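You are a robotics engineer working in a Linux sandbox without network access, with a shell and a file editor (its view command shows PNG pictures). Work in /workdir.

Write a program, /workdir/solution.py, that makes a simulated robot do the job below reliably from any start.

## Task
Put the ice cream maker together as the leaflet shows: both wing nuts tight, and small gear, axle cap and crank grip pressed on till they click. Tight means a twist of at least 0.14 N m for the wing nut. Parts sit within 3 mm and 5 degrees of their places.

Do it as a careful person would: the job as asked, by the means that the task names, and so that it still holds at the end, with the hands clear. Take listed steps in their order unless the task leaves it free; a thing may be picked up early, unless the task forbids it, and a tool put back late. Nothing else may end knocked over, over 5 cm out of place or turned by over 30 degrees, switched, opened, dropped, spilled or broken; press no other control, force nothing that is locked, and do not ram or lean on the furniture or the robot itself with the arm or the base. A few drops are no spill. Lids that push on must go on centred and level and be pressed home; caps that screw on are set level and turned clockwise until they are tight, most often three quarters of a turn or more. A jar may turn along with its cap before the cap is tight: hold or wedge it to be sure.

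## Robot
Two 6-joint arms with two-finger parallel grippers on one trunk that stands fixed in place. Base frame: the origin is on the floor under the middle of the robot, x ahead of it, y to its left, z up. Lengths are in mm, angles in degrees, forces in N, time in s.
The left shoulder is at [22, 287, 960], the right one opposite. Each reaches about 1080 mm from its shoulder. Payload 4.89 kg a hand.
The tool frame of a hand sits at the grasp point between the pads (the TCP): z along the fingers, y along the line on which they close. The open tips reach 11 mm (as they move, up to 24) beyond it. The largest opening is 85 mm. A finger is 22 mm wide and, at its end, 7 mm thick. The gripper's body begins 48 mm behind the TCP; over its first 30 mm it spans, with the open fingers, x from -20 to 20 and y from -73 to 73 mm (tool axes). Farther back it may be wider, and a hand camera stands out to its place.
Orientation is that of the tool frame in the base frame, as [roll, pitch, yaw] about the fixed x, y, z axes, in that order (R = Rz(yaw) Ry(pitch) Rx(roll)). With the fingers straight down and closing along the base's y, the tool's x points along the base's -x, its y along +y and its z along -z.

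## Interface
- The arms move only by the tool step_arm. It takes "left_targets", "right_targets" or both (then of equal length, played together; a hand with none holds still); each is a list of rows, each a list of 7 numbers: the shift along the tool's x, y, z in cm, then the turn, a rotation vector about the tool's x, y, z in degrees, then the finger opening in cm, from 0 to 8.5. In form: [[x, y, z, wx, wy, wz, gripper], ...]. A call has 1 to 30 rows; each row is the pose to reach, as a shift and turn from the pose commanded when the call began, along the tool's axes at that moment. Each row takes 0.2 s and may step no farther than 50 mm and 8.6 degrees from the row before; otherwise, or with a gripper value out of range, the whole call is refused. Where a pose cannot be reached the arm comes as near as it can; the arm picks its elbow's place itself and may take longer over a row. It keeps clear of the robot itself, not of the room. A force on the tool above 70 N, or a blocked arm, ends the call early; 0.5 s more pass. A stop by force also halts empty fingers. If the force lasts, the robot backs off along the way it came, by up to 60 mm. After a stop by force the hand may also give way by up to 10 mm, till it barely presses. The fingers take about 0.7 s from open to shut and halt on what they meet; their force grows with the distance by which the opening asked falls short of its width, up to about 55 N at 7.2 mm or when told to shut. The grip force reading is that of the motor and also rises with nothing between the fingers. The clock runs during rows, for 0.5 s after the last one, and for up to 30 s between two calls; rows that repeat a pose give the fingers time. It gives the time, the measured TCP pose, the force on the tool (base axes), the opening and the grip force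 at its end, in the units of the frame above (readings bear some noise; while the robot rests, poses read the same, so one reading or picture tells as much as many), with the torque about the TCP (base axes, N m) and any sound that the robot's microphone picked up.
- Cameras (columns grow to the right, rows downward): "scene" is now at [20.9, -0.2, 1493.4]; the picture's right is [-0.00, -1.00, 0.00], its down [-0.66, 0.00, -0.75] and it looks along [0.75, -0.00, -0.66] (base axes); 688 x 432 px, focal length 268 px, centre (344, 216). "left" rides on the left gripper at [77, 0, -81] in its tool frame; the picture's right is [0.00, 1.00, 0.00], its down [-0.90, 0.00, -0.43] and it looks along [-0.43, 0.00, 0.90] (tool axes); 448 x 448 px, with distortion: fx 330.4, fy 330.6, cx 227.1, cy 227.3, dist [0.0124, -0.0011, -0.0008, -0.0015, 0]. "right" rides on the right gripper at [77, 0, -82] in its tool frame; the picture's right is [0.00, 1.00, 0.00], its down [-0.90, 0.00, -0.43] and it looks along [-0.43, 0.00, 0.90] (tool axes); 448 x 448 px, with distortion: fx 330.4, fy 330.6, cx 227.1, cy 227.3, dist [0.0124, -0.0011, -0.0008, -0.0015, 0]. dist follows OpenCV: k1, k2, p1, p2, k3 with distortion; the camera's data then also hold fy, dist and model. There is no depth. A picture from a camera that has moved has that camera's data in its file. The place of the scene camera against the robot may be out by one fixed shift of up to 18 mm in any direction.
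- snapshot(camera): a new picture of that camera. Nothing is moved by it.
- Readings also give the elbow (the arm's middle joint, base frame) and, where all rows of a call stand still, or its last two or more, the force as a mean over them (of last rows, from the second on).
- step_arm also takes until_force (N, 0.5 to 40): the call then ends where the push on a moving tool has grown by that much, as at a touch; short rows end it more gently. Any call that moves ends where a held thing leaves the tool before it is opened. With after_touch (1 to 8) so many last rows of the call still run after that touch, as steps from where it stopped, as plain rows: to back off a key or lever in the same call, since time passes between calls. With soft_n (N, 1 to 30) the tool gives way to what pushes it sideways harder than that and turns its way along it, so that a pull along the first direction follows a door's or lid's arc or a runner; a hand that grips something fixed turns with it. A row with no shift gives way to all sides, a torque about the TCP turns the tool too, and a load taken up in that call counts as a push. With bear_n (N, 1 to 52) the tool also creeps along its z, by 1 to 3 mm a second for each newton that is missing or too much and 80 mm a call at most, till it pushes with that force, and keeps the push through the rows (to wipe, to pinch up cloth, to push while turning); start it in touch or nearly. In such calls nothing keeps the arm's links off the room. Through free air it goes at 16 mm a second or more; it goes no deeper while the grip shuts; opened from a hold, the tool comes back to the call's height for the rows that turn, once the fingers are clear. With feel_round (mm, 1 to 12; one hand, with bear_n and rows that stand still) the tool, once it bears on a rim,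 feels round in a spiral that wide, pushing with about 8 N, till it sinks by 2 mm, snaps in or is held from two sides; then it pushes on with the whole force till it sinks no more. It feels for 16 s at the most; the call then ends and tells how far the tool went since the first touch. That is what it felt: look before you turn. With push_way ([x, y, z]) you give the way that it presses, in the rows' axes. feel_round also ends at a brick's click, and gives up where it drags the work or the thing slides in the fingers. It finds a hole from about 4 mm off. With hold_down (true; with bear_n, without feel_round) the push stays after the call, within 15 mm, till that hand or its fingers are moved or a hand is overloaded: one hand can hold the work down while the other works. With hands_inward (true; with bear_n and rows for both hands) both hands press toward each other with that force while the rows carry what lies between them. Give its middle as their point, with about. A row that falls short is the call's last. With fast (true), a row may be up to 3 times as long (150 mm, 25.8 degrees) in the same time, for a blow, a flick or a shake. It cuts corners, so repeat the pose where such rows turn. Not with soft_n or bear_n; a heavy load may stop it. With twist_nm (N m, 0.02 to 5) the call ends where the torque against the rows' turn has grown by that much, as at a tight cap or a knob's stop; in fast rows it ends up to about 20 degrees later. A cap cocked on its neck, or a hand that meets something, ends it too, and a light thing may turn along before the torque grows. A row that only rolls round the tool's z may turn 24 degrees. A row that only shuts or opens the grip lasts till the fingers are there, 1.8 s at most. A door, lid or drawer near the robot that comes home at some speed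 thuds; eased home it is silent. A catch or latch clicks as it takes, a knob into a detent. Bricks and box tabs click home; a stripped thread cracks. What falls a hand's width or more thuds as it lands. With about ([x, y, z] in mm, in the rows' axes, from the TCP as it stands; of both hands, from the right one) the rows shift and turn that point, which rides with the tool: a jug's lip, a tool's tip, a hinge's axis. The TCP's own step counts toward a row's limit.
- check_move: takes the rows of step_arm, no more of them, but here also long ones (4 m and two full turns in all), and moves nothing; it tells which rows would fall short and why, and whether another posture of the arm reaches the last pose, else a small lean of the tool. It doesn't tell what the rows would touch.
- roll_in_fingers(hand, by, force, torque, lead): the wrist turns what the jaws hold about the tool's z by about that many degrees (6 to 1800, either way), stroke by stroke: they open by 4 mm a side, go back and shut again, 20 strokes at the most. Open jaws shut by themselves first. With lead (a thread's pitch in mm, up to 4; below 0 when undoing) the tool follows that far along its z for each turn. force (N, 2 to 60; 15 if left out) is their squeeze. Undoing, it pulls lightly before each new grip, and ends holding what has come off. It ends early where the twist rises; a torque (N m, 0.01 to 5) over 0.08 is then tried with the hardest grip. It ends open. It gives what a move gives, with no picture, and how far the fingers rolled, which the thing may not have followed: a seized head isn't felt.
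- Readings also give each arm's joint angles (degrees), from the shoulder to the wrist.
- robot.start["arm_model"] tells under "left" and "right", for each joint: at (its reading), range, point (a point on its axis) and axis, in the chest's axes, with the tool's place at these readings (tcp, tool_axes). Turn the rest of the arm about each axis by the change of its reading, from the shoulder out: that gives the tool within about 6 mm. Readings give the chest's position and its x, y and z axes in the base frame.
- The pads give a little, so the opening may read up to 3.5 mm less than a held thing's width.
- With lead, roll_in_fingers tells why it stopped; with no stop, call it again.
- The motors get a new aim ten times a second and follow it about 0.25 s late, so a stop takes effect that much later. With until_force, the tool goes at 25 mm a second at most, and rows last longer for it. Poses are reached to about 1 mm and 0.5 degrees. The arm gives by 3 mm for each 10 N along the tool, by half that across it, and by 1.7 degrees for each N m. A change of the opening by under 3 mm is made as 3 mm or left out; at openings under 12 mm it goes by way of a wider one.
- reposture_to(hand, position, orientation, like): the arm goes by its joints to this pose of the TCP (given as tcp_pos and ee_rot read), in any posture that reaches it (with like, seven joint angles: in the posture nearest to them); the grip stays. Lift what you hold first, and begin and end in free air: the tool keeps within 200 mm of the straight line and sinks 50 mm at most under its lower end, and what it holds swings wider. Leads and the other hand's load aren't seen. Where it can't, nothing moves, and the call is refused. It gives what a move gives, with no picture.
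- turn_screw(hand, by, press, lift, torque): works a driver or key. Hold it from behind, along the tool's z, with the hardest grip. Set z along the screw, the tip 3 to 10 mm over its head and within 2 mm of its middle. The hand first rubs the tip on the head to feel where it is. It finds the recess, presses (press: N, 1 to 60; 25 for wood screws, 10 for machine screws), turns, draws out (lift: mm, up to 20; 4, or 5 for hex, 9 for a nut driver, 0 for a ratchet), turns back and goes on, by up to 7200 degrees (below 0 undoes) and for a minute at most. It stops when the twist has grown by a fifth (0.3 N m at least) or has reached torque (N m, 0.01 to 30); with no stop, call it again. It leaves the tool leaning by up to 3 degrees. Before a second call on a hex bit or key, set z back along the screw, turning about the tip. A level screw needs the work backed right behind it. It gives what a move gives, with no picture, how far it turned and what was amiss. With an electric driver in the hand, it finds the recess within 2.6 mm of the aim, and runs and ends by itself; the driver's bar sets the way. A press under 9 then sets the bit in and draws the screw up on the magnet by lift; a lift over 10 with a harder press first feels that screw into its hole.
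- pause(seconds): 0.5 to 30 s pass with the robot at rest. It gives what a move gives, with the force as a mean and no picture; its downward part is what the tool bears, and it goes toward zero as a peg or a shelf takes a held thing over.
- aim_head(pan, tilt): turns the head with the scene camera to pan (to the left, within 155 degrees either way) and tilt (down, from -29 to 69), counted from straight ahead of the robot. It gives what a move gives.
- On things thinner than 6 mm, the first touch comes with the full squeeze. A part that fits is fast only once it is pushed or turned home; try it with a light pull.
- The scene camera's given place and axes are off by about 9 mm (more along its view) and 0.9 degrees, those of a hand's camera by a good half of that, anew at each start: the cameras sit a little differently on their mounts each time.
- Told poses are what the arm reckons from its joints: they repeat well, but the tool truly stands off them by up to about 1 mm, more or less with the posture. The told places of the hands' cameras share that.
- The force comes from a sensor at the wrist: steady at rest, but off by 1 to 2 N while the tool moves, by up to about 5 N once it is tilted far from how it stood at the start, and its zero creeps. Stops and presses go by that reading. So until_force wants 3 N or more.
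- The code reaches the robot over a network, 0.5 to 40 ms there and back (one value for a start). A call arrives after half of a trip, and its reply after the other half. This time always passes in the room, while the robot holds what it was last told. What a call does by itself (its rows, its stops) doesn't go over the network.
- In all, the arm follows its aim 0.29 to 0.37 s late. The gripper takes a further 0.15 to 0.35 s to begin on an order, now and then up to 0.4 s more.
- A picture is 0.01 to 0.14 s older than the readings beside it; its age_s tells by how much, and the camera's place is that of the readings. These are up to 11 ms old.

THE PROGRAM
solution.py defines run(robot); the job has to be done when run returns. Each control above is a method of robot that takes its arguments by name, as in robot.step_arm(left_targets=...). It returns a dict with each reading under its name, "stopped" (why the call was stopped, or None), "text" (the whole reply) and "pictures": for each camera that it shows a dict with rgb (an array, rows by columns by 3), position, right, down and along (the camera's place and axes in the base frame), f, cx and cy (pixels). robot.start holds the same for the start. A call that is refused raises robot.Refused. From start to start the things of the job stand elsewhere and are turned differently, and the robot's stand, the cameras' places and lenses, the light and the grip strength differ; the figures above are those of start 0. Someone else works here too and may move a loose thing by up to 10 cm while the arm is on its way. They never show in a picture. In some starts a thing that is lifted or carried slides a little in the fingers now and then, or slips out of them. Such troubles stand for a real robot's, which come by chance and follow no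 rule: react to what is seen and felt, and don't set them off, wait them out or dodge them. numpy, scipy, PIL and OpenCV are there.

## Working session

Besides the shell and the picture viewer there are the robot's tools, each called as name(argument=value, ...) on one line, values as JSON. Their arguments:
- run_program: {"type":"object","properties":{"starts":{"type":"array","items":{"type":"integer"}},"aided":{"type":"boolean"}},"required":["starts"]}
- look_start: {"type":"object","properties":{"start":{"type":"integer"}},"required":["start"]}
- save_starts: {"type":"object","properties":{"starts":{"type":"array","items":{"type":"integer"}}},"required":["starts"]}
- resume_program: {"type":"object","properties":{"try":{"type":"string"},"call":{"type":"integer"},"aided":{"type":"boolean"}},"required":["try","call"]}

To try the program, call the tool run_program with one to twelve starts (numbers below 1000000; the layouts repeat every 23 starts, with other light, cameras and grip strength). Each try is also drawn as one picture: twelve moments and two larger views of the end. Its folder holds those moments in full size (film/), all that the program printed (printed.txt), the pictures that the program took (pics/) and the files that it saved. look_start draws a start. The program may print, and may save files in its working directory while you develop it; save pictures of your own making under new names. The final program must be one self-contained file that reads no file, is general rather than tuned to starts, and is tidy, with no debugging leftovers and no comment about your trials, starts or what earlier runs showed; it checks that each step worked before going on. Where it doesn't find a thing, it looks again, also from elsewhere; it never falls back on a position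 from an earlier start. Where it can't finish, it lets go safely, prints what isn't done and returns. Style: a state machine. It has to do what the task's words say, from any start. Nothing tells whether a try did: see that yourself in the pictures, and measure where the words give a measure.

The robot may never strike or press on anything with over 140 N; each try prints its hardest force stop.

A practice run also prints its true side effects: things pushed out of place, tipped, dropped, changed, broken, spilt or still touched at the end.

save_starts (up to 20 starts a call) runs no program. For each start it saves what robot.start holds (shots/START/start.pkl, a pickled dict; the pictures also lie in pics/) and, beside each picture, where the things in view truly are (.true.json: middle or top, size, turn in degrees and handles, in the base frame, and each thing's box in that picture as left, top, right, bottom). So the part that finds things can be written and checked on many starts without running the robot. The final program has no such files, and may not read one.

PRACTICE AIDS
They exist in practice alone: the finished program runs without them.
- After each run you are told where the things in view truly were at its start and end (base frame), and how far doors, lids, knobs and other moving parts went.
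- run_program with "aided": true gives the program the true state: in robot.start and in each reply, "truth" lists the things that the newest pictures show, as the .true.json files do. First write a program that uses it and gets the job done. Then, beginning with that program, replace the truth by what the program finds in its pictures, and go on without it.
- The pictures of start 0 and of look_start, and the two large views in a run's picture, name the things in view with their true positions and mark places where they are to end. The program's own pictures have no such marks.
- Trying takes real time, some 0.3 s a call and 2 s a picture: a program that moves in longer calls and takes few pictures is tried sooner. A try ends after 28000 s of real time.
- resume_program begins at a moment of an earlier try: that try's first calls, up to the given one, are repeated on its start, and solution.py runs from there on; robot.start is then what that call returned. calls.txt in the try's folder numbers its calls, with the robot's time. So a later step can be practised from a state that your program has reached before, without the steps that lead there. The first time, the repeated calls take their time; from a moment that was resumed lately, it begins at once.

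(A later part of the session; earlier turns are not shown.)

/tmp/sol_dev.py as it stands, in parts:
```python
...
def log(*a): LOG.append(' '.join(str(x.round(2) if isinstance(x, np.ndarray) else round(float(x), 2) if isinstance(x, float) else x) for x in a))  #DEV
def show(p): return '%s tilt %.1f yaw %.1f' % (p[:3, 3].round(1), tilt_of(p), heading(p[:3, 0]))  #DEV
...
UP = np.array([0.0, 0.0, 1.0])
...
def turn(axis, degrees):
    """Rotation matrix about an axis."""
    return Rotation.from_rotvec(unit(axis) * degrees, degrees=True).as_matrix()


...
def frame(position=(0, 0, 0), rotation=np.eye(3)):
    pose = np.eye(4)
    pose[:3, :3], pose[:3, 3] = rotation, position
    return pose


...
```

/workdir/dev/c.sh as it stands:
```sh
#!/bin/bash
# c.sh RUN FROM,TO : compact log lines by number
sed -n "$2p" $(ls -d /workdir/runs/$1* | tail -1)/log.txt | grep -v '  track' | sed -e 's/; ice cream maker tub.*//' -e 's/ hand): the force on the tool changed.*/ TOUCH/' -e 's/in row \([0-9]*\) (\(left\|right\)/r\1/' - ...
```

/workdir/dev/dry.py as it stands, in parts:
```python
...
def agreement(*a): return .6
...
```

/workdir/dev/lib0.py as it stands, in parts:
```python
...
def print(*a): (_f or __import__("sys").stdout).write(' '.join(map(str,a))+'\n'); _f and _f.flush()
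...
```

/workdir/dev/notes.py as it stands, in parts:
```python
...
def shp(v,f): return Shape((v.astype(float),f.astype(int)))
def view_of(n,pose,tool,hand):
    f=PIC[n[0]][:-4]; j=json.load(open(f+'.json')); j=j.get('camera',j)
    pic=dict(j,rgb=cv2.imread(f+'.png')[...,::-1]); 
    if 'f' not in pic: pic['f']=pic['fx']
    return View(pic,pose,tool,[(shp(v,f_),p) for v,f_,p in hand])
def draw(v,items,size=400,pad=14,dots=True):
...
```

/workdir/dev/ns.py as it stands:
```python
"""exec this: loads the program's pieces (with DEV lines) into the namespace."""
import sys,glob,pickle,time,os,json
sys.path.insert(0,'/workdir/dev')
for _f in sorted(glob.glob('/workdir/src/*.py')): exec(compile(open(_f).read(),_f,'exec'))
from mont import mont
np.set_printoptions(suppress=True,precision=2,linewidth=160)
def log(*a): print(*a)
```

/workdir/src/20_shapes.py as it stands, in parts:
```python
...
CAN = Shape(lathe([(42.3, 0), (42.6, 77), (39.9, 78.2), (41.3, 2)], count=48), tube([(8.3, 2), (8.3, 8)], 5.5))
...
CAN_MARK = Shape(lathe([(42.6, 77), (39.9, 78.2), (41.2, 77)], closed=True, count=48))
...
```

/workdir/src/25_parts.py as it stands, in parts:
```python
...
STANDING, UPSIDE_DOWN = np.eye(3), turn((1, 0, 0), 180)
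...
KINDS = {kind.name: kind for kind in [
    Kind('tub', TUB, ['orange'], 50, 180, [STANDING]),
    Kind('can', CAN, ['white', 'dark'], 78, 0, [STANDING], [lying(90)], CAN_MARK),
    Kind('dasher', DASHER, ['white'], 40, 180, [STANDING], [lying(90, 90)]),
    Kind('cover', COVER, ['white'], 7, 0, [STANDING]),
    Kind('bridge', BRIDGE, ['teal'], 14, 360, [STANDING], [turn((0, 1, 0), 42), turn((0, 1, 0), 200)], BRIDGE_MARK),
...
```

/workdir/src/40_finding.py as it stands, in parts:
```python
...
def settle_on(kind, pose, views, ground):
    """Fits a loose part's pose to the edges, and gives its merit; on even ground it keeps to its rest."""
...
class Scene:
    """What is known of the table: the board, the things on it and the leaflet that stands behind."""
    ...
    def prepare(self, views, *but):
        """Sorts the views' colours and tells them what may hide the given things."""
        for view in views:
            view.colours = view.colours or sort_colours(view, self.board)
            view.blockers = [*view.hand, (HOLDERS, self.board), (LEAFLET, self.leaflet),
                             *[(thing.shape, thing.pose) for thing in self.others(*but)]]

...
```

run_program(starts=[246,247,248,249,250,251,252,253,254,255,256,257], aided=true)

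```text
start 246: the program ran to its end; ended at 2166 s after 961 calls; force stops 0; side effects: ic can was dropped, not set down; ic wheel was dropped, not set down; picture: runs/035_start246/film.png
truly, at the start (base frame, mm): cream can middle [926.0, 116.0, 798.0], turned 75.0 degrees; dasher middle [725.0, 120.0, 820.0], turned -90.0 degrees; can cover middle [898.0, 232.0, 770.0], turned 96.0 degrees; gear bridge middle [863.0, -388.0, 783.0], turned 129.0 degrees; flanged bush middle [792.0, 217.0, 767.0], turned -180.0 degrees; wheel spacer middle [878.0, 313.0, 763.0], turned 66.0 degrees; crank wheel middle [764.0, -200.0, 774.0], turned 163.0 degrees; wing nut middle [760.0, 89.0, 766.0], turned 76.0 degrees; wing nut middle [648.0, 341.0, 766.0], turned -179.0 degrees; small gear middle [784.0, -418.0, 764.0], turned -26.0 degrees; axle cap middle [680.0, -335.0, 767.0], turned -90.0 degrees; crank grip middle [727.0, -340.0, 770.0], turned -124.0 degrees; ice cream maker work board middle [790.0, -50.0, 774.0], turned -90.0 degrees; ice cream maker tub middle [840.0, -50.0, 824.0], turned -90.0 degrees
truly, at the end (base frame, mm): cream can middle [839.0, -51.0, 810.0], turned -9.0 degrees; can cover middle [840.0, -51.0, 854.0], turned 144.0 degrees; gear bridge middle [861.0, -52.0, 886.0], turned -91.0 degrees; crank wheel middle [753.0, -196.0, 766.0], turned 19.0 degrees; wing nut middle [839.0, -125.0, 885.0], turned 100.0 degrees; wing nut middle [840.0, 22.0, 885.0], turned 135.0 degrees; small gear middle [840.0, -51.0, 890.0], turned -19.0 degrees; axle cap middle [680.0, -335.0, 767.0], turned -90.0 degrees; crank grip middle [731.0, -343.0, 770.0], turned -46.0 degrees
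truly, parts that move: kitchen scale tare button slides from 0 (shut) to 2 (open) mm: -0 at the start, -0 to -0 on the way, -0 at the end; salad spinner crank turns from 0 (shut) to 360 (open) degrees: 0 at the start, 0 to 0 on the way, 0 at the end
Setback (cream can): test drop
Setback (cream can): test drop
Setback (cream can): test drop
Setback (cream can): test drop
Setback (can cover): the part is not in the hand
Setback (gear bridge): test drop
Setback (gear bridge): test drop
Setback (left wing nut): test drop
Setback (left wing nut): test drop
The left wing nut is tight: 0.26 N m.
Setback (right wing nut): the part has slipped out of the hand
The right wing nut is tight: 0.29 N m.
Setback (wheel spacer): the part has slipped out of the hand
Setback (crank wheel): test drop
Setback (crank wheel): something is missing
Setback (crank wheel): something is missing
Setback (crank wheel): something is missing
Setback (crank wheel): something is missing
Setback (crank wheel): something is missing
Setback (crank wheel): something is missing
Setback (crank wheel): something is missing
Setback (crank wheel): something is missing
Not done: crank wheel, axle cap, crank grip.

start 247: the program ran to its end; ended at 1790 s after 780 calls; force stops 0; side effects: none; picture: runs/035_start247/film.png
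truly, at the start (base frame, mm): cream can middle [833.0, 86.0, 798.0], turned 54.0 degrees; dasher middle [725.0, 70.0, 820.0], turned -90.0 degrees; can cover middle [842.0, 227.0, 770.0], turned -6.0 degrees; gear bridge middle [928.0, -392.0, 781.0], turned -108.0 degrees; flanged bush middle [747.0, 335.0, 758.0], turned -24.0 degrees; wheel spacer middle [801.0, 307.0, 763.0], turned -173.0 degrees; crank wheel middle [697.0, -211.0, 774.0], turned 178.0 degrees; wing nut middle [954.0, 203.0, 757.0], turned 61.0 degrees; wing nut middle [661.0, 220.0, 766.0], turned -95.0 degrees; small gear middle [781.0, -432.0, 764.0], turned 49.0 degrees; axle cap middle [670.0, -374.0, 767.0], turned -41.0 degrees; crank grip middle [680.0, -458.0, 770.0], turned 31.0 degrees; ice cream maker work board middle [790.0, -100.0, 774.0], turned -90.0 degrees; ice cream maker tub middle [840.0, -100.0, 824.0], turned -90.0 degrees
truly, at the end (base frame, mm): cream can middle [840.0, -99.0, 810.0], turned 26.0 degrees; can cover middle [841.0, -99.0, 854.0], turned 97.0 degrees; gear bridge middle [862.0, -99.0, 886.0], turned -90.0 degrees; crank wheel middle [897.0, -100.0, 900.0], turned -91.0 degrees; small gear middle [840.0, -100.0, 890.0], turned 54.0 degrees; crank grip middle [928.0, -100.0, 913.0], turned -16.0 degrees
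truly, parts that move: salad spinner crank turns from 0 (shut) to 360 (open) degrees: 0 at the start, 0 to 0 on the way, 0 at the end; kitchen scale tare button slides from 0 (shut) to 2 (open) mm: -0 at the start, -0 to -0 on the way, -0 at the end
Setback (left wing nut): test drop
The left wing nut is tight: 0.27 N m.
The right wing nut is tight: 0.25 N m.
Setback (flanged bush): the part is not in the hand
Setback (crank grip): the part is not where it was
Setback (crank grip): test drop
Setback (crank grip): the part is not in the hand
Setback (crank grip): test drop
Setback (crank grip): test drop
Setback (crank grip): the part is caught
The ice cream maker is put together.

start 248: the program ran to its end; ended at 1796 s after 763 calls; force stops 0; side effects: none; picture: runs/035_start248/film.png
truly, at the start (base frame, mm): cream can middle [854.0, 265.0, 798.0], turned 12.0 degrees; dasher middle [725.0, 270.0, 820.0], turned -90.0 degrees; can cover middle [896.0, 487.0, 770.0], turned -48.0 degrees; gear bridge middle [890.0, -191.0, 783.0], turned -35.0 degrees; flanged bush middle [737.0, 502.0, 767.0], turned -64.0 degrees; wheel spacer middle [738.0, 416.0, 763.0], turned 159.0 degrees; crank wheel middle [681.0, 14.0, 774.0], turned 147.0 degrees; wing nut middle [678.0, 242.0, 766.0], turned -59.0 degrees; wing nut middle [642.0, 285.0, 768.0], turned -180.0 degrees; small gear middle [743.0, -277.0, 764.0], turned -148.0 degrees; axle cap middle [662.0, -94.0, 767.0], turned 45.0 degrees; crank grip middle [788.0, -43.0, 770.0], turned -43.0 degrees; ice cream maker tub middle [840.0, 100.0, 824.0], turned -90.0 degrees; ice cream maker work board middle [790.0, 100.0, 774.0], turned -90.0 degrees
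truly, at the end (base frame, mm): cream can middle [840.0, 98.0, 810.0], turned 39.0 degrees; dasher middle [840.0, 98.0, 835.0], turned 89.0 degrees; can cover middle [840.0, 97.0, 854.0], turned -98.0 degrees; gear bridge middle [863.0, 96.0, 886.0], turned -91.0 degrees; flanged bush middle [841.0, 97.0, 876.0], turned -66.0 degrees; wheel spacer middle [901.0, 142.0, 843.0], turned -99.0 degrees; crank wheel middle [681.0, 14.0, 774.0], turned 147.0 degrees; wing nut middle [842.0, 171.0, 885.0], turned -93.0 degrees; wing nut middle [840.0, 24.0, 885.0], turned 50.0 degrees; small gear middle [743.0, -277.0, 764.0], turned -148.0 degrees; crank grip middle [791.0, -40.0, 770.0], turned 35.0 degrees
truly, parts that move: kitchen scale tare button slides from 0 (shut) to 2 (open) mm: -0 at the start, -0 to -0 on the way, -0 at the end
Setback (dasher): test drop
Setback (dasher): test drop
Setback (left wing nut): test drop
Setback (left wing nut): test drop
The left wing nut is tight: 0.27 N m.
The right wing nut is tight: 0.27 N m.
Setback (wheel spacer): test drop
Setback (wheel spacer): no grasp suits the part
Setback (wheel spacer): the part is not where it was
Setback (wheel spacer): the part is not where it was
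Setback (wheel spacer): the part is not where it was
Setback (wheel spacer): the part is not where it was
Setback (wheel spacer): something is missing
Setback (wheel spacer): no grasp suits the part
Setback (wheel spacer): the part is not where it was
Not done: wheel spacer, small gear, crank wheel, axle cap, crank grip.

start 249: the program ran to its end; ended at 480 s after 222 calls; force stops 0; side effects: none; picture: runs/035_start249/film.png
truly, at the start (base frame, mm): cream can middle [841.0, 171.0, 798.0], turned 7.0 degrees; dasher middle [725.0, 170.0, 820.0], turned -90.0 degrees; can cover middle [794.0, 397.0, 770.0], turned 106.0 degrees; gear bridge middle [867.0, -203.0, 786.0], turned -110.0 degrees; flanged bush middle [873.0, 274.0, 767.0], turned 81.0 degrees; wheel spacer middle [713.0, 395.0, 763.0], turned -3.0 degrees; crank wheel middle [682.0, -222.0, 774.0], turned -40.0 degrees; wing nut middle [688.0, 303.0, 766.0], turned -8.0 degrees; wing nut middle [658.0, 399.0, 766.0], turned -132.0 degrees; small gear middle [812.0, -346.0, 764.0], turned -169.0 degrees; axle cap middle [668.0, -317.0, 767.0], turned -145.0 degrees; crank grip middle [726.0, -110.0, 770.0], turned -90.0 degrees; ice cream maker work board middle [790.0, 0.0, 774.0], turned -90.0 degrees; ice cream maker tub middle [840.0, 0.0, 824.0], turned -90.0 degrees
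truly, at the end (base frame, mm): cream can middle [1005.0, 1.0, 793.0], turned 142.0 degrees; dasher middle [725.0, 170.0, 820.0], turned -90.0 degrees; can cover middle [794.0, 397.0, 770.0], turned 106.0 degrees; gear bridge middle [867.0, -203.0, 786.0], turned -110.0 degrees; flanged bush middle [873.0, 274.0, 767.0], turned 81.0 degrees; wheel spacer middle [713.0, 395.0, 763.0], turned -3.0 degrees; crank wheel middle [682.0, -222.0, 774.0], turned -40.0 degrees; wing nut middle [690.0, 303.0, 766.0], turned -8.0 degrees; wing nut middle [660.0, 400.0, 766.0], turned -132.0 degrees; small gear middle [812.0, -346.0, 764.0], turned -169.0 degrees; axle cap middle [668.0, -317.0, 767.0], turned -145.0 degrees; crank grip middle [731.0, -110.0, 770.0], turned -12.0 degrees
truly, parts that move: salad spinner crank turns from 0 (shut) to 360 (open) degrees: 0 at the start, 0 to 0 on the way, 0 at the end; kitchen scale tare button slides from 0 (shut) to 2 (open) mm: -0 at the start, -0 to -0 on the way, -0 at the end
Setback (cream can): test drop
Setback (cream can): test drop
Setback (cream can): the part has moved
Setback (cream can): the part is not where it was
Setback (cream can): test drop
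Setback (cream can): test drop
Setback (cream can): the part is not in the hand
Setback (cream can): the part is not in the hand
Setback (cream can): no grasp suits the part
Not done: cream can, dasher, can cover, gear bridge, left wing nut, right wing nut, flanged bush, wheel spacer, small gear, crank wheel, axle cap, crank grip.

start 250: the program ran to its end; ended at 1692 s after 740 calls; force stops 0; side effects: none; picture: runs/035_start250/film.png
truly, at the start (base frame, mm): cream can middle [923.0, 104.0, 798.0], turned 169.0 degrees; dasher middle [725.0, 120.0, 820.0], turned -90.0 degrees; can cover middle [869.0, 349.0, 770.0], turned -81.0 degrees; gear bridge middle [859.0, -270.0, 783.0], turned 93.0 degrees; flanged bush middle [744.0, 216.0, 767.0], turned 51.0 degrees; wheel spacer middle [739.0, 329.0, 763.0], turned -22.0 degrees; crank wheel middle [687.0, -225.0, 774.0], turned 106.0 degrees; wing nut middle [856.0, 194.0, 766.0], turned 84.0 degrees; wing nut middle [671.0, 282.0, 766.0], turned -56.0 degrees; small gear middle [831.0, -412.0, 764.0], turned 36.0 degrees; axle cap middle [680.0, -335.0, 767.0], turned -90.0 degrees; crank grip middle [685.0, -393.0, 770.0], turned 93.0 degrees
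truly, at the end (base frame, mm): cream can middle [838.0, -50.0, 810.0], turned 167.0 degrees; can cover middle [838.0, -49.0, 854.0], turned -8.0 degrees; gear bridge middle [859.0, -49.0, 886.0], turned -90.0 degrees; crank wheel middle [894.0, -49.0, 900.0], turned -87.0 degrees; small gear middle [838.0, -50.0, 890.0], turned 53.0 degrees; crank grip middle [925.0, -48.0, 913.0], turned 126.0 degrees
truly, parts that move: kitchen scale tare button slides from 0 (shut) to 2 (open) mm: -0 at the start, -0 to -0 on the way, -0 at the end
Setback (gear bridge): test drop
Setback (left wing nut): test drop
Setback (left wing nut): the part is not in the machine
Setback (left wing nut): test drop
The left wing nut is tight: 0.31 N m.
The right wing nut is tight: 0.28 N m.
Setback (crank wheel): test drop
Setback (crank wheel): test drop
Setback (crank grip): test drop
Setback (crank grip): test drop
Setback (crank grip): something is missing
The ice cream maker is put together.

start 251: the program ran to its end; ended at 1536 s after 677 calls; force stops 0; side effects: none; picture: runs/035_start251/film.png
truly, at the start (base frame, mm): cream can middle [886.0, 168.0, 798.0], turned 109.0 degrees; dasher middle [775.0, 170.0, 820.0], turned -90.0 degrees; can cover middle [890.0, 307.0, 770.0], turned 75.0 degrees; gear bridge middle [944.0, -263.0, 785.0], turned 112.0 degrees; flanged bush middle [785.0, 307.0, 767.0], turned -54.0 degrees; wheel spacer middle [828.0, 419.0, 763.0], turned -46.0 degrees; crank wheel middle [780.0, -153.0, 774.0], turned -5.0 degrees; wing nut middle [759.0, 237.0, 766.0], turned 28.0 degrees; wing nut middle [696.0, 316.0, 766.0], turned -179.0 degrees; small gear middle [854.0, -364.0, 764.0], turned -158.0 degrees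; axle cap middle [719.0, -230.0, 767.0], turned -108.0 degrees; crank grip middle [916.0, -114.0, 770.0], turned -13.0 degrees
truly, at the end (base frame, mm): cream can middle [888.0, -3.0, 810.0], turned 126.0 degrees; can cover middle [888.0, -3.0, 854.0], turned 130.0 degrees; gear bridge middle [910.0, -4.0, 886.0], turned -92.0 degrees; crank wheel middle [945.0, -5.0, 900.0], turned -92.0 degrees; small gear middle [888.0, -3.0, 890.0], turned 88.0 degrees; crank grip middle [976.0, -6.0, 913.0], turned -134.0 degrees
truly, parts that move: salad spinner crank turns from 0 (shut) to 360 (open) degrees: 0 at the start, 0 to 0 on the way, 0 at the end; kitchen scale tare button slides from 0 (shut) to 2 (open) mm: -0 at the start, -0 to -0 on the way, -0 at the end
Setback (can cover): the part is not in the hand
Setback (left wing nut): test drop
Setback (left wing nut): the part is not in the machine
Setback (left wing nut): test drop
The left wing nut is tight: 0.26 N m.
The right wing nut is tight: 0.29 N m.
Setback (crank grip): test drop
Setback (crank grip): test drop
Setback (crank grip): test drop
Setback (crank grip): the part has slipped out of the hand
The ice cream maker is put together.

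start 252: the program ran to its end; ended at 1256 s after 550 calls; force stops 0; side effects: none; picture: runs/035_start252/film.png
truly, at the start (base frame, mm): cream can middle [870.0, 270.0, 798.0], turned -90.0 degrees; dasher middle [725.0, 270.0, 820.0], turned -90.0 degrees; can cover middle [865.0, 424.0, 770.0], turned -70.0 degrees; gear bridge middle [802.0, -219.0, 785.0], turned 54.0 degrees; flanged bush middle [760.0, 469.0, 767.0], turned -5.0 degrees; wheel spacer middle [857.0, 507.0, 763.0], turned 82.0 degrees; crank wheel middle [749.0, -51.0, 774.0], turned 2.0 degrees; wing nut middle [699.0, 411.0, 766.0], turned 86.0 degrees; wing nut middle [621.0, 337.0, 756.0], turned -73.0 degrees; small gear middle [744.0, -190.0, 764.0], turned -89.0 degrees; axle cap middle [668.0, -158.0, 767.0], turned -157.0 degrees; crank grip middle [731.0, 26.0, 770.0], turned -158.0 degrees; ice cream maker work board middle [790.0, 100.0, 774.0], turned -90.0 degrees; ice cream maker tub middle [840.0, 100.0, 824.0], turned -90.0 degrees
truly, at the end (base frame, mm): cream can middle [840.0, 98.0, 810.0], turned -37.0 degrees; dasher middle [840.0, 98.0, 835.0], turned 90.0 degrees; can cover middle [840.0, 98.0, 854.0], turned -75.0 degrees; gear bridge middle [861.0, 99.0, 886.0], turned -90.0 degrees; flanged bush middle [840.0, 98.0, 876.0], turned -8.0 degrees; crank wheel middle [896.0, 99.0, 900.0], turned -90.0 degrees; wing nut middle [840.0, 172.0, 885.0], turned -90.0 degrees; wing nut middle [840.0, 25.0, 885.0], turned 151.0 degrees; small gear middle [840.0, 98.0, 890.0], turned -90.0 degrees; axle cap middle [897.0, 99.0, 904.0], turned -158.0 degrees; crank grip middle [927.0, 98.0, 913.0], turned -110.0 degrees
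truly, parts that move: kitchen scale tare button slides from 0 (shut) to 2 (open) mm: -0 at the start, -0 to -0 on the way, -0 at the end; white tart box right side turns from 90 (shut) to 0 (open) degrees: 0 at the start, 0 to 0 on the way, 0 at the end; white tart box right back ear turns from 90 (shut) to 0 (open) degrees: 0 at the start, 0 to 0 on the way, 0 at the end; white tart box right front ear turns from 90 (shut) to 0 (open) degrees: -0 at the start, -0 to -0 on the way, -0 at the end
Setback (left wing nut): test drop
The left wing nut is tight: 0.30 N m.
Setback (right wing nut): test drop
The right wing nut is tight: 0.25 N m.
The ice cream maker is put together.

start 253: the program ran to its end; ended at 1593 s after 686 calls; force stops 0; side effects: none; picture: runs/035_start253/film.png
truly, at the start (base frame, mm): cream can middle [835.0, 101.0, 798.0], turned 164.0 degrees; dasher middle [725.0, 120.0, 820.0], turned -90.0 degrees; can cover middle [903.0, 271.0, 770.0], turned 144.0 degrees; gear bridge middle [934.0, -296.0, 781.0], turned -104.0 degrees; flanged bush middle [807.0, 339.0, 767.0], turned -130.0 degrees; wheel spacer middle [760.0, 231.0, 763.0], turned -124.0 degrees; crank wheel middle [730.0, -208.0, 774.0], turned 116.0 degrees; wing nut middle [671.0, 358.0, 766.0], turned 107.0 degrees; small gear middle [776.0, -403.0, 764.0], turned -1.0 degrees; axle cap middle [676.0, -308.0, 767.0], turned -26.0 degrees; crank grip middle [729.0, -388.0, 770.0], turned -91.0 degrees; ice cream maker work board middle [790.0, -50.0, 774.0], turned -90.0 degrees; ice cream maker tub middle [840.0, -50.0, 824.0], turned -90.0 degrees
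truly, at the end (base frame, mm): cream can middle [842.0, -50.0, 810.0], turned -155.0 degrees; can cover middle [842.0, -50.0, 854.0], turned -173.0 degrees; gear bridge middle [863.0, -49.0, 886.0], turned -89.0 degrees; flanged bush middle [842.0, -50.0, 876.0], turned -22.0 degrees; crank wheel middle [730.0, -208.0, 774.0], turned 116.0 degrees; small gear middle [776.0, -403.0, 764.0], turned -1.0 degrees; axle cap middle [676.0, -308.0, 767.0], turned -26.0 degrees; crank grip middle [729.0, -388.0, 770.0], turned -90.0 degrees
truly, parts that move: salad spinner crank turns from 0 (shut) to 360 (open) degrees: 0 at the start, 0 to 0 on the way, 0 at the end; kitchen scale tare button slides from 0 (shut) to 2 (open) mm: -0 at the start, -0 to -0 on the way, -0 at the end
Setback (can cover): test drop
Setback (gear bridge): test drop
The left wing nut is tight: 0.27 N m.
The right wing nut is tight: 0.25 N m.
Setback (wheel spacer): test drop
Setback (wheel spacer): the part is not in the machine
Setback (wheel spacer): test drop
Setback (wheel spacer): no grasp suits the part
Setback (wheel spacer): no grasp suits the part
Setback (wheel spacer): no grasp suits the part
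Setback (wheel spacer): the part is not where it was
Setback (wheel spacer): the part is not where it was
Setback (wheel spacer): something is missing
Not done: wheel spacer, small gear, crank wheel, axle cap, crank grip.

start 254: the program ran to its end; ended at 2022 s after 843 calls; force stops 0; side effects: none; picture: runs/035_start254/film.png
truly, at the start (base frame, mm): cream can middle [811.0, 177.0, 798.0], turned 73.0 degrees; dasher middle [725.0, 170.0, 820.0], turned -90.0 degrees; can cover middle [718.0, 411.0, 770.0], turned 102.0 degrees; gear bridge middle [890.0, -309.0, 782.0], turned -33.0 degrees; flanged bush middle [869.0, 402.0, 767.0], turned -23.0 degrees; wheel spacer middle [742.0, 280.0, 763.0], turned -176.0 degrees; crank wheel middle [690.0, -46.0, 774.0], turned 83.0 degrees; wing nut middle [693.0, 73.0, 766.0], turned -154.0 degrees; wing nut middle [651.0, 323.0, 766.0], turned -54.0 degrees; small gear middle [745.0, -290.0, 764.0], turned -90.0 degrees; axle cap middle [680.0, -285.0, 767.0], turned -90.0 degrees; crank grip middle [734.0, -227.0, 770.0], turned -55.0 degrees; kitchen scale tare button middle [914.0, -660.0, 779.0], slid to -0.0 (shut 0.0, open 2.0)
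truly, at the end (base frame, mm): cream can middle [844.0, 15.0, 810.0], turned 124.0 degrees; dasher middle [844.0, 15.0, 835.0], turned 90.0 degrees; can cover middle [844.0, 15.0, 854.0], turned -177.0 degrees; gear bridge middle [866.0, 15.0, 886.0], turned -89.0 degrees; flanged bush middle [844.0, 15.0, 876.0], turned -7.0 degrees; wheel spacer middle [901.0, 15.0, 880.0], turned -81.0 degrees; crank wheel middle [901.0, 15.0, 900.0], turned -91.0 degrees; wing nut middle [842.0, 88.0, 885.0], turned -57.0 degrees; wing nut middle [845.0, -59.0, 885.0], turned 60.0 degrees; small gear middle [844.0, 15.0, 890.0], turned 127.0 degrees; axle cap middle [901.0, 15.0, 904.0], turned 126.0 degrees; crank grip middle [932.0, 15.0, 913.0], turned -129.0 degrees
truly, parts that move: kitchen scale tare button slides from 0 (shut) to 2 (open) mm: -0 at the start, -0 to -0 on the way, -0 at the end
Setback (can cover): the part is out of place
Setback (left wing nut): test drop
Setback (left wing nut): the part is not in the machine
Setback (left wing nut): something is missing
Setback (left wing nut): the part is not where it was
Setback (left wing nut): the part is not in the hand
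Setback (left wing nut): test drop
The left wing nut is tight: 0.27 N m.
The right wing nut is tight: 0.26 N m.
Setback (flanged bush): test drop
Setback (flanged bush): test drop
Setback (small gear): test drop
The ice cream maker is put together.

start 255: the program ran to its end; ended at 1399 s after 676 calls; force stops 0; side effects: none; picture: runs/035_start255/film.png
truly, at the start (base frame, mm): cream can middle [920.0, 70.0, 798.0], turned -90.0 degrees; dasher middle [775.0, 70.0, 820.0], turned -90.0 degrees; can cover middle [920.0, 190.0, 770.0], turned -90.0 degrees; gear bridge middle [931.0, -354.0, 786.0], turned 103.0 degrees; flanged bush middle [897.0, 278.0, 767.0], turned -171.0 degrees; wheel spacer middle [800.0, 315.0, 763.0], turned 24.0 degrees; crank wheel middle [765.0, -280.0, 774.0], turned -90.0 degrees; wing nut middle [730.0, 109.0, 766.0], turned -151.0 degrees; wing nut middle [664.0, 291.0, 756.0], turned 34.0 degrees; small gear middle [812.0, -361.0, 764.0], turned -62.0 degrees; axle cap middle [730.0, -385.0, 767.0], turned -90.0 degrees; crank grip middle [760.0, -455.0, 777.0], turned -90.0 degrees; ice cream maker work board middle [840.0, -100.0, 774.0], turned -90.0 degrees
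truly, at the end (base frame, mm): cream can middle [895.0, -99.0, 810.0], turned -108.0 degrees; dasher middle [895.0, -99.0, 835.0], turned -93.0 degrees; can cover middle [895.0, -98.0, 854.0], turned -65.0 degrees; gear bridge middle [916.0, -99.0, 886.0], turned -91.0 degrees; flanged bush middle [894.0, -99.0, 876.0], turned -128.0 degrees; wheel spacer middle [951.0, -99.0, 880.0], turned 66.0 degrees; crank wheel middle [765.0, -280.0, 774.0], turned -90.0 degrees; wing nut middle [896.0, -25.0, 885.0], turned -36.0 degrees; wing nut middle [893.0, -172.0, 885.0], turned 59.0 degrees; small gear middle [894.0, -99.0, 890.0], turned 89.0 degrees; axle cap middle [730.0, -385.0, 767.0], turned -90.0 degrees; crank grip middle [760.0, -455.0, 777.0], turned -90.0 degrees
truly, parts that move: salad spinner crank turns from 0 (shut) to 360 (open) degrees: 0 at the start, 0 to 0 on the way, 0 at the end; kitchen scale tare button slides from 0 (shut) to 2 (open) mm: -0 at the start, -0 to -0 on the way, -0 at the end
Setback (cream can): the part has moved
Setback (cream can): the part is not where it was
Setback (dasher): test drop
The left wing nut is tight: 0.30 N m.
The right wing nut is tight: 0.24 N m.
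Setback (small gear): test drop
Setback (small gear): the part did not click
Setback (small gear): the part did not click
Setback (small gear): the part did not click
Setback (small gear): the part did not click
Setback (small gear): the part did not click
Setback (small gear): the part did not click
Setback (small gear): the part did not click
Setback (small gear): the part did not click
Not done: small gear, crank wheel, axle cap, crank grip.

start 256: the program ran to its end; ended at 1491 s after 675 calls; force stops 0; side effects: none; picture: runs/035_start256/film.png
truly, at the start (base frame, mm): cream can middle [920.0, 120.0, 798.0], turned -90.0 degrees; dasher middle [775.0, 120.0, 820.0], turned -90.0 degrees; can cover middle [920.0, 240.0, 770.0], turned -90.0 degrees; gear bridge middle [947.0, -342.0, 782.0], turned -152.0 degrees; flanged bush middle [812.0, 394.0, 761.0], turned 2.0 degrees; wheel spacer middle [897.0, 345.0, 763.0], turned 112.0 degrees; crank wheel middle [751.0, -245.0, 774.0], turned 61.0 degrees; wing nut middle [739.0, 96.0, 766.0], turned -25.0 degrees; wing nut middle [680.0, 163.0, 759.0], turned 117.0 degrees; small gear middle [888.0, -433.0, 764.0], turned -129.0 degrees; axle cap middle [730.0, -335.0, 767.0], turned -90.0 degrees; crank grip middle [764.0, -394.0, 770.0], turned -54.0 degrees; ice cream maker work board middle [840.0, -50.0, 774.0], turned -90.0 degrees; ice cream maker tub middle [890.0, -50.0, 824.0], turned -90.0 degrees
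truly, at the end (base frame, mm): cream can middle [890.0, -48.0, 810.0], turned -41.0 degrees; dasher middle [891.0, -47.0, 835.0], turned -90.0 degrees; can cover middle [891.0, -47.0, 854.0], turned -56.0 degrees; gear bridge middle [912.0, -48.0, 886.0], turned -91.0 degrees; flanged bush middle [891.0, -47.0, 876.0], turned 23.0 degrees; wheel spacer middle [947.0, -49.0, 880.0], turned 166.0 degrees; crank wheel middle [947.0, -48.0, 900.0], turned -92.0 degrees; wing nut middle [892.0, 26.0, 885.0], turned 31.0 degrees; wing nut middle [890.0, -121.0, 885.0], turned -20.0 degrees; small gear middle [891.0, -47.0, 890.0], turned -127.0 degrees; crank grip middle [978.0, -49.0, 913.0], turned 100.0 degrees
truly, parts that move: kitchen scale tare button slides from 0 (shut) to 2 (open) mm: -0 at the start, -0 to -0 on the way, -0 at the end
Setback (cream can): the part has moved
Setback (cream can): the part is not where it was
Setback (gear bridge): the part is out of place
Setback (left wing nut): the part is not in the hand
Setback (left wing nut): test drop
The left wing nut is tight: 0.27 N m.
The right wing nut is tight: 0.27 N m.
Setback (axle cap): test drop
Setback (crank grip): test drop
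Setback (crank grip): test drop
The ice cream maker is put together.

start 257: the program ran to its end; ended at 381 s after 188 calls; force stops 0; side effects: none; picture: runs/035_start257/film.png
truly, at the start (base frame, mm): cream can middle [837.0, 172.0, 798.0], turned 26.0 degrees; dasher middle [725.0, 170.0, 820.0], turned -90.0 degrees; can cover middle [870.0, 290.0, 770.0], turned -90.0 degrees; gear bridge middle [861.0, -230.0, 786.0], turned -90.0 degrees; flanged bush middle [791.0, 411.0, 767.0], turned 78.0 degrees; wheel spacer middle [882.0, 378.0, 763.0], turned 116.0 degrees; crank wheel middle [715.0, -180.0, 774.0], turned -90.0 degrees; wing nut middle [728.0, 88.0, 766.0], turned -145.0 degrees; wing nut middle [644.0, 173.0, 768.0], turned -49.0 degrees; small gear middle [833.0, -382.0, 764.0], turned -162.0 degrees; axle cap middle [680.0, -285.0, 767.0], turned -90.0 degrees; crank grip middle [700.0, -330.0, 770.0], turned 176.0 degrees; ice cream maker work board middle [790.0, 0.0, 774.0], turned -90.0 degrees; ice cream maker tub middle [840.0, 0.0, 824.0], turned -90.0 degrees
truly, at the end (base frame, mm): cream can middle [793.0, 242.0, 801.0], turned 13.0 degrees; dasher middle [725.0, 170.0, 820.0], turned -90.0 degrees; can cover middle [870.0, 290.0, 770.0], turned -90.0 degrees; gear bridge middle [861.0, -230.0, 786.0], turned -90.0 degrees; flanged bush middle [791.0, 411.0, 767.0], turned 78.0 degrees; wheel spacer middle [882.0, 378.0, 763.0], turned 116.0 degrees; crank wheel middle [715.0, -180.0, 774.0], turned -90.0 degrees; wing nut middle [730.0, 89.0, 766.0], turned -145.0 degrees; wing nut middle [644.0, 173.0, 768.0], turned -49.0 degrees; small gear middle [833.0, -382.0, 764.0], turned -162.0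 degrees; axle cap middle [680.0, -285.0, 767.0], turned -90.0 degrees; crank grip middle [700.0, -334.0, 770.0], turned -106.0 degrees
Setback (cream can): test drop
Setback (cream can): test drop
Setback (cream can): test drop
Setback (cream can): test drop
Setback (cream can): the fingers met something
Setback (cream can): the fingers met something
Setback (cream can): the fingers met something
Setback (cream can): the fingers met something
Setback (cream can): the part is not in the hand
Not done: cream can, dasher, can cover, gear bridge, left wing nut, right wing nut, flanged bush, wheel spacer, small gear, crank wheel, axle cap, crank grip.
```

```bash
cd /workdir && g(){ grep -n "INJECT\|^look\|^plan\|^found\|TROUBLE\|^check\|^seated\|^set down\|heard" runs/035_start$1/log.txt | sed -e 's/!! TROUBLE Trouble//' -e 's/\.0\b//g' -e 's/  */ /g'; }; echo 255; g 255 | grep -A14 "INJECT gear" | cut -c1-170; echo 248; g 248 | grep -A5 "INJECT spacer" | cut -c1-130; echo 253; g 253 | grep -A7 "INJECT spacer" | tail -8 | cut -c1-130; echo 257; g 257 | tail -19 | cut -c1-130 | head -12; echo 249; g 249 | tail -13 | cut -c1-130
```

```text
255
728:INJECT gear 11 21 [ 3.85 -99.24 168.65]
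729:('test drop') 
748:found gear 0.68 [ 900.7 -243.8 764.7] tilt 0 yaw 9.7 roll -0
755:look 0.69 [ 900.7 -244.5 760.3] tilt 0 yaw 9.8 #102
758:plan [ 900.7 -244.5 765.3] tilt 0 yaw 9.8 roll -0 1.92 right w 34.3 lean 7.97 to None
779:seated 126.21 of 127
786:check 0.56 off [-0.83 -1.05 0.95] tilt 0.39 yaw 35.16 #108
803:('the part did not click') 
811:check 0.56 off [-0.69 -1.34 1.01] tilt 0.29 yaw 35.48 #110
828:('the part did not click') 
836:check 0.53 off [-0.55 -0.74 1. ] tilt 0.31 yaw 35.8 #112
853:('the part did not click') 
861:check 0.55 off [-0.54 -1. 1.11] tilt 0.27 yaw 35.91 #114
878:('the part did not click') 
886:check 0.57 off [-0.17 -0.89 0.47] tilt 0.43 yaw 36.29 #116
248
673:INJECT spacer 15 20 [ 59.43 45.68 174.42]
674:('test drop') 
694:found spacer 0.86 [899.8 146.4 830.8] tilt 12.9 yaw 5.2 roll 1
700:look 0.51 [899.5 149.6 833.9] tilt 59.9 yaw -28.2 #117
703:plan [898.8 145.8 836.2] tilt 59.9 yaw -28.2 roll -27 inf left w 24 lean 104.5 to None
704:('no grasp suits the part') 
253
654:INJECT spacer 4 10 [139.27 22.82 101.93]
655:('test drop') 
672:found spacer 0.75 [960.1 -28.9 754.1] tilt 0 yaw 2.5 roll -0
680:look 0.73 [960.1 -29.1 749.6] tilt 0.1 yaw 3.3 #97
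683:plan [960.1 -29.1 754.1] tilt 0.1 yaw 3.3 roll -0 inf left w 24 lean 120 to None
684:('no grasp suits the part') 
735:found spacer 0.72 [818.1 -31.5 863.3] tilt 141.8 yaw -84.5 roll 16
742:look 0.59 [831.5 -24.6 846.3] tilt 53.4 yaw 86.3 #124
257
150:plan [818. 168.3 798.2] tilt 0 yaw -4.4 roll -0 0.64 left w 4.5 lean 16.01 to None
163:INJECT can 8 15 [ -7.16 120.86 160.14]
164:('test drop') 
177:found can 0.92 [793.9 211.2 801.5] tilt 89.6 yaw -10.4 roll 10
183:look 0.9 [801.4 249.5 801. ] tilt 89.5 yaw -10.8 #24
186:plan [794. 211.1 801.3] tilt 89.5 yaw -10.8 roll 14 6.43 left w 4.5 lean 67.55 to None
194:('the fingers met something') 
203:look 0.97 [796.1 262.2 801. ] tilt 89.7 yaw -2.3 #26
206:plan [794.6 223.1 801.2] tilt 89.7 yaw -2.3 roll -15 8.29 left w 4.5 lean 33.75 to [711.4 341.6 758.8] tilt 0 yaw 0
215:('the fingers met something') 
224:look 0.91 [796.3 262. 800.4] tilt 89.6 yaw -178.3 #28
227:plan [794.6 222.9 800.7] tilt 89.6 yaw -178.3 roll -85 8.11 left w 4.5 lean 36.42 to [681.8 327.3 801.1] tilt 89.6 yaw -60
249
221:('test drop') 
233:found can 0.98 [910.7 115.1 799.1] tilt 92.2 yaw 132.7 roll -0
239:look 1 [939.2 141.7 799.2] tilt 89.6 yaw -46.8 #32
242:plan [910.7 115. 799.5] tilt 89.6 yaw -46.8 roll -8 10.74 left w 62 lean 36 to [706.3 66.7 758.4] tilt 0 yaw 0
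251:('the part is not in the hand') 
264:found can 0.99 [913.4 112.5 799. ] tilt 88.7 yaw -47.5 roll -7
270:look 1 [942.4 139. 799. ] tilt 89 yaw -47.3 #38
273:plan [913.8 112.4 799.6] tilt 89 yaw -47.3 roll -11 11.17 left w 30 lean 36 to [734.7 82.9 800.7] tilt 89 yaw -60
281:('the part is not in the hand') 
295:found can 0.97 [1005.9 3.6 791.9] tilt 89.6 yaw 142.5 roll 8
302:look 0.78 [981.4 -28.3 792.2] tilt 90.2 yaw 142.2 #44
305:plan [1005.3 2.6 792.1] tilt 90.2 yaw 142.2 roll 3 inf left w 4.5 lean 90.17 to None
306:('no grasp suits the part') 
```

```bash
cd /workdir && dev/c.sh 035_start255 764,803 125; S=250 C=6 python3 dev/notes.py 035_start248 117; cp /tmp/n.png /tmp/n1.png;  S=250 C=6 python3 dev/notes.py 035_start257 26; python3 -c "
import cv2,numpy as np
cv2.imwrite('/tmp/n.png',np.hstack([cv2.imread('/tmp/n1.png'),cv2.imread('/tmp/n.png')]))"; dev/c.sh 035_start257 207,215 140
```

```text
 truth small gear [900,-244,764] yaw 136 tilt 180 z [759,769]
 . 515 [1180.1] r n14 {uf4.5} p[900.2,-247.1,785.6] F[1.8,-1.2,1.3] w44.9 
 . 516 [1181.7] r n2 p[900.3,-247.2,785.8] F[1.7,-1.1,1.2] w34.1 
 . 517 [1183.1] r n4 {uf15} p[900.3,-247.2,799.8] F[1.7,-1.2,-0.5] w34.1 
== line_up small gear call 517 time 1183.1
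 . 518 [1185.1] r n6 p[900.2,-246.8,948.7] F[1.7,-1.1,-0.3] w34.1 
 . 519 [1188] r n11 p[888.5,-101.8,928.7] F[1.8,-1.2,0.8] w34.1 
held 0.51 slip [ 0.04 0.22 -0. ] moved [-0.15 0.17 -0.03] [-0.07 0.22 0.1 ] [891. -99.8 903.1] tilt 0.2 yaw 35.2 #104
 truth small gear [890,-100,907] yaw 89 tilt 180 z [902,912]
machine 0.43 [893.3 -99.4 760.3] tilt 0 yaw -0.8 #105
 base bridge 0.49 [ 0.1 0.1 108. ] tilt 0 yaw -0.1 #106
== insert small gear call 520 time 1188
 . 521 [1191] r n10 {uf4} p[890.6,-101.9,912.1] F[1.7,-1.4,1.6] w34.1 r10 TOUCH
peck 0 off [-0.18 -0.57] foot 126.21 gate 136
seated 126.21 of 127
 . 522 [1192.4] r n2 p[890.6,-102,912] F[1.6,-1.4,1.1] w45.6 
 . 523 [1194] r n5 p[883.4,-106.9,971.1] F[1.7,-1.5,0.3] w45.6 
== check small gear call 523 time 1194
 . 524 [1195.6] r n4 p[860.9,-127,980.3] F[1.9,-1.2,0] w85.2 
 . 526 [1198.5] r n11 p[853.8,-85.3,981] F[1.9,-2,0.6] w85.2 
machine 0.42 [893.5 -99.3 759.7] tilt 0 yaw -0.8 #107
check 0.56 off [-0.83 -1.05 0.95] tilt 0.39 yaw 35.16 #108
 truth small gear [892,-100,890] yaw 89 tilt 180 z [885,895]
== press small gear call 527 time 1198.5
 . 528 [1201.2] r n4 p[896.6,-101.4,951.8] F[1.7,-1.3,0.4] w14 
 . 529 [1202.3] r n2 p[896.6,-101.9,930.1] F[1.7,-0.9,0.8] w14 
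 . 530 [1204.5] r n9 {uf3.5} p[896.7,-101.7,921.7] F[1.9,-1.3,1.5] w14 r8 TOUCH
 . 531 [1205.5] r n2 p[896.6,-101.6,921.7] F[1.9,-1.1,4.2] w14 
 . 532 [1206.5] r n2 p[897.2,-101.5,921.6] F[-0.3,-1.1,7.4] w14 
 . 533 [1207.6] r n2 p[897.1,-101.5,921.5] F[1,-1.9,13.5] w14 
 . 534 [1208.6] r n2 p[897.2,-101.6,921.5] F[-1.8,-0.3,18.6] w14 
 . 535 [1209.6] r n2 p[897.1,-101.7,921.4] F[0,-0.8,24.8] w14 
 . 536 [1210.6] r n2 p[897.1,-101.7,921.4] F[-0.9,-0.6,29.4] w14 
 . 537 [1211.7] r n2 p[897.1,-101.7,921.3] F[-1.4,-1.2,36.9] w14.4 
 . 538 [1212.7] r n2 p[897.2,-101.7,921.3] F[-2,-1.6,43.3] w14.4 
 . 539 [1213.7] r n2 p[897.4,-101.7,921] F[-2.3,-1.6,48] w14.4 
 . 540 [1214.7] r n2 p[897.4,-101.9,921] F[-3.2,-0.8,55.6] w14.8 
 . 541 [1216.4] r n5 p[896.6,-102.6,936.9] F[2,-1.1,0.1] w14 
!! TROUBLE Trouble(the part did not click) 
== pick cream can call 139 time 270
 . 140 [274.9] l n1 p[807.8,160.7,959.4] F[0.3,0,-0.3] w85.2 
 . 141 [279.1] l n18 p[824,150.7,918.8] F[-0.2,0.2,0.1] w16 
 . 142 [282.5] l n14 p[832.3,141.1,862.9] F[0.5,0,-0.3] w16 
ready 0.42 of 0.5 [0.1 0.3 0.2] tilt 0.2 yaw 0 #27
 truth cream can [795,223,802] yaw -2 tilt 90 z [752,851]
 . 144 [284.5] l n13 {uf4.5} p[833.4,154.5,844.4] F[0.4,0,1] w16 r7 TOUCH
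 . 145 [285.7] l n9 {uf7.5} p[832.9,155.5,843.8] F[0.5,-1.1,1.7] w16 r3 TOUCH
!! TROUBLE Trouble(the fingers met something) 
```

View /tmp/n.png

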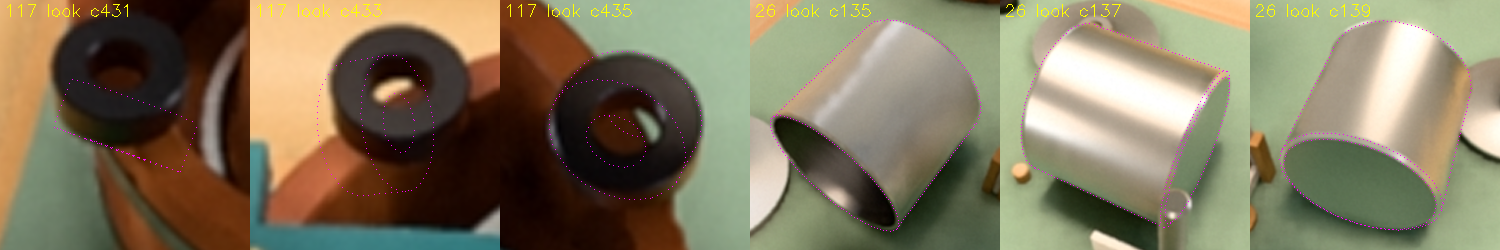

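```bash
cd /workdir && grep -n "^== look small gear" -A8 runs/035_start255/log.txt | grep "look 0" | cut -c1-100; grep -n "^== look small gear" -A8 runs/035_start254/log.txt | grep "look 0\|truth" | cut -c1-100; cat > /tmp/t9.py <<'E'
import sys; sys.argv=['x','035_start255']
exec(open('/workdir/dev/notes.py').read())
ims=[]
ks=[int(l.split('#')[1]) for l in os.popen("grep '^== look small gear' -A8 %s/log.txt | grep '^look 0'"%run)]
for k in ks+[108]:
    _,tag,views,items=N[k]
    for vw in views[:2]: ims.append(draw(view_of(*vw),[(shp(v,f),p) for v,f,p in items],280,6,False))
cv2.imwrite('/tmp/n.png',np.hstack(ims))
E
python3 /tmp/t9.py; grep -h "truth.*wheel spacer" runs/0[23]*/log.txt | grep -o "wheel spacer.*tilt [0-9]*" | sed 's/;.*//' | awk '{print $NF}' | sort -n | uniq -c | tail -5
```

```text
712-look 0.65 [ 812.8 -361.8  760. ] tilt 0.0 yaw 28.3 #90
755-look 0.69 [ 900.7 -244.5  760.3] tilt 0.0 yaw 9.8 #102
1056-look 0.78 [ 744.  -290.1  758.6] tilt 0.0 yaw 0.2 #217
1057-    truth small gear [745.0, -290.0, 764.0] yaw -90.0 tilt 0 z [759.0, 769.0]; ice cream maker 
1099-look 0.87 [ 816.5 -195.   763.4] tilt 15.9 yaw 3.9 #229
1100-    truth small gear [816.0, -196.0, 768.0] yaw -121.0 tilt 16 z [757.0, 780.0]; ice cream make
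      3 922.0]
     55 923.0]
     23 924.0]
      3 925.0]
      1 935.0]
```

View /tmp/n.png

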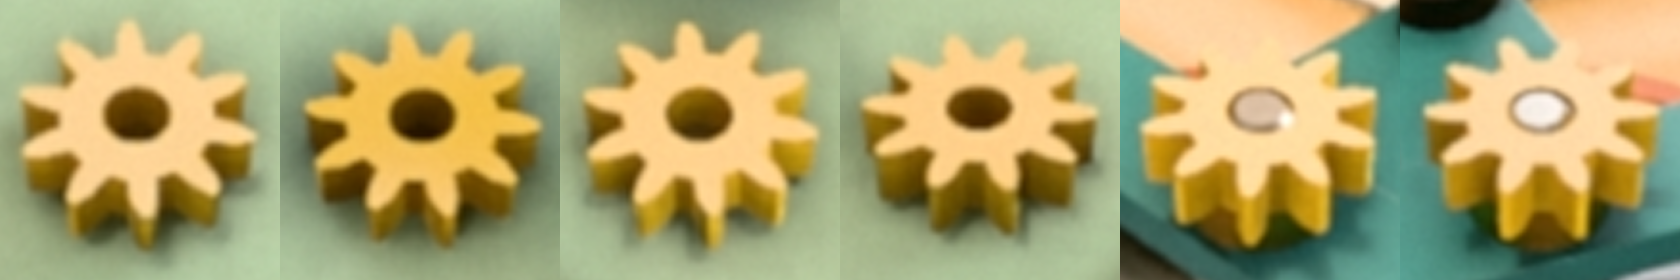

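```bash
cd /workdir && cat > /tmp/t10.py <<'E'
import sys; RUN=sys.argv[1]; ks=list(map(int,sys.argv[2:])); sys.argv=['x',RUN]
exec(open('/workdir/dev/notes.py').read())
import re
b=np.array(re.findall(r'-?\d+\.?\d*',[l for l in open(run+'/log.txt') if l.startswith('board')][0])[:5],float); scene=Scene(frame(b[:3],turn(UP,b[4]))); k=KINDS['can']
ims=[]
for n in ks:
    V=[view_of(*vw) for vw in N[n][2]]; scene.prepare(V); p=N[n][3][0][2]
    for q in (p,p@frame((0,0,78.2),UPSIDE_DOWN)):
        s,q=settle_on(k,q,V,scene.ground); print(n,'%.2f edges %.2f mark %.2f'%(s,agreement(CAN,q,V),agreement(CAN_MARK,q,V)),show(q))
        if n==ks[1]: ims+=[draw(v,[(CAN,q)],250) for v in V]
cv2.imwrite('/tmp/n.png',np.hstack(ims))
E
python3 /tmp/t10.py 035_start249 32 38 44;  python3 /tmp/t10.py 035_start257 24 26 28; grep "truth cream" runs/035_start257/log.txt | tail -1 | cut -c1-100
```

```text
32 0.99 edges 0.57 mark 0.35 [939.1 141.8 799.2] tilt 89.6 yaw -46.8
32 0.89 edges 0.51 mark 0.31 [882.7  88.2 798.8] tilt 89.4 yaw -46.3
38 0.82 edges 0.41 mark 0.34 [941.5 139.3 800.4] tilt 88.9 yaw -47.1
38 0.72 edges 0.41 mark 0.21 [886.6  85.8 798.4] tilt 89.1 yaw -46.1
44 0.74 edges 0.40 mark 0.42 [981.3 -28.2 792.3] tilt 90.1 yaw 142.3
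44 0.70 edges 0.43 mark 0.25 [1030.    34.3  792.1] tilt 90.6 yaw 142.7
24 0.90 edges 0.46 mark 0.34 [801.4 249.5 801. ] tilt 89.5 yaw -10.9
24 0.77 edges 0.38 mark 0.28 [786.2 172.9 802.6] tilt 91.4 yaw -11.1
26 0.95 edges 0.49 mark 0.40 [796.2 262.2 801.1] tilt 89.7 yaw -2.3
26 0.78 edges 0.43 mark 0.27 [793.  184.2 800.5] tilt 88.8 yaw -1.9
28 0.88 edges 0.44 mark 0.35 [796.  261.9 800.8] tilt 89.5 yaw -166.4
28 0.81 edges 0.42 mark 0.32 [792.9 184.  801.1] tilt 89.4 yaw 4.8
    truth cream can [795.0, 232.0, 802.0] yaw 4.0 tilt 90 z [752.0, 851.0]; ice cream maker tub [836
```

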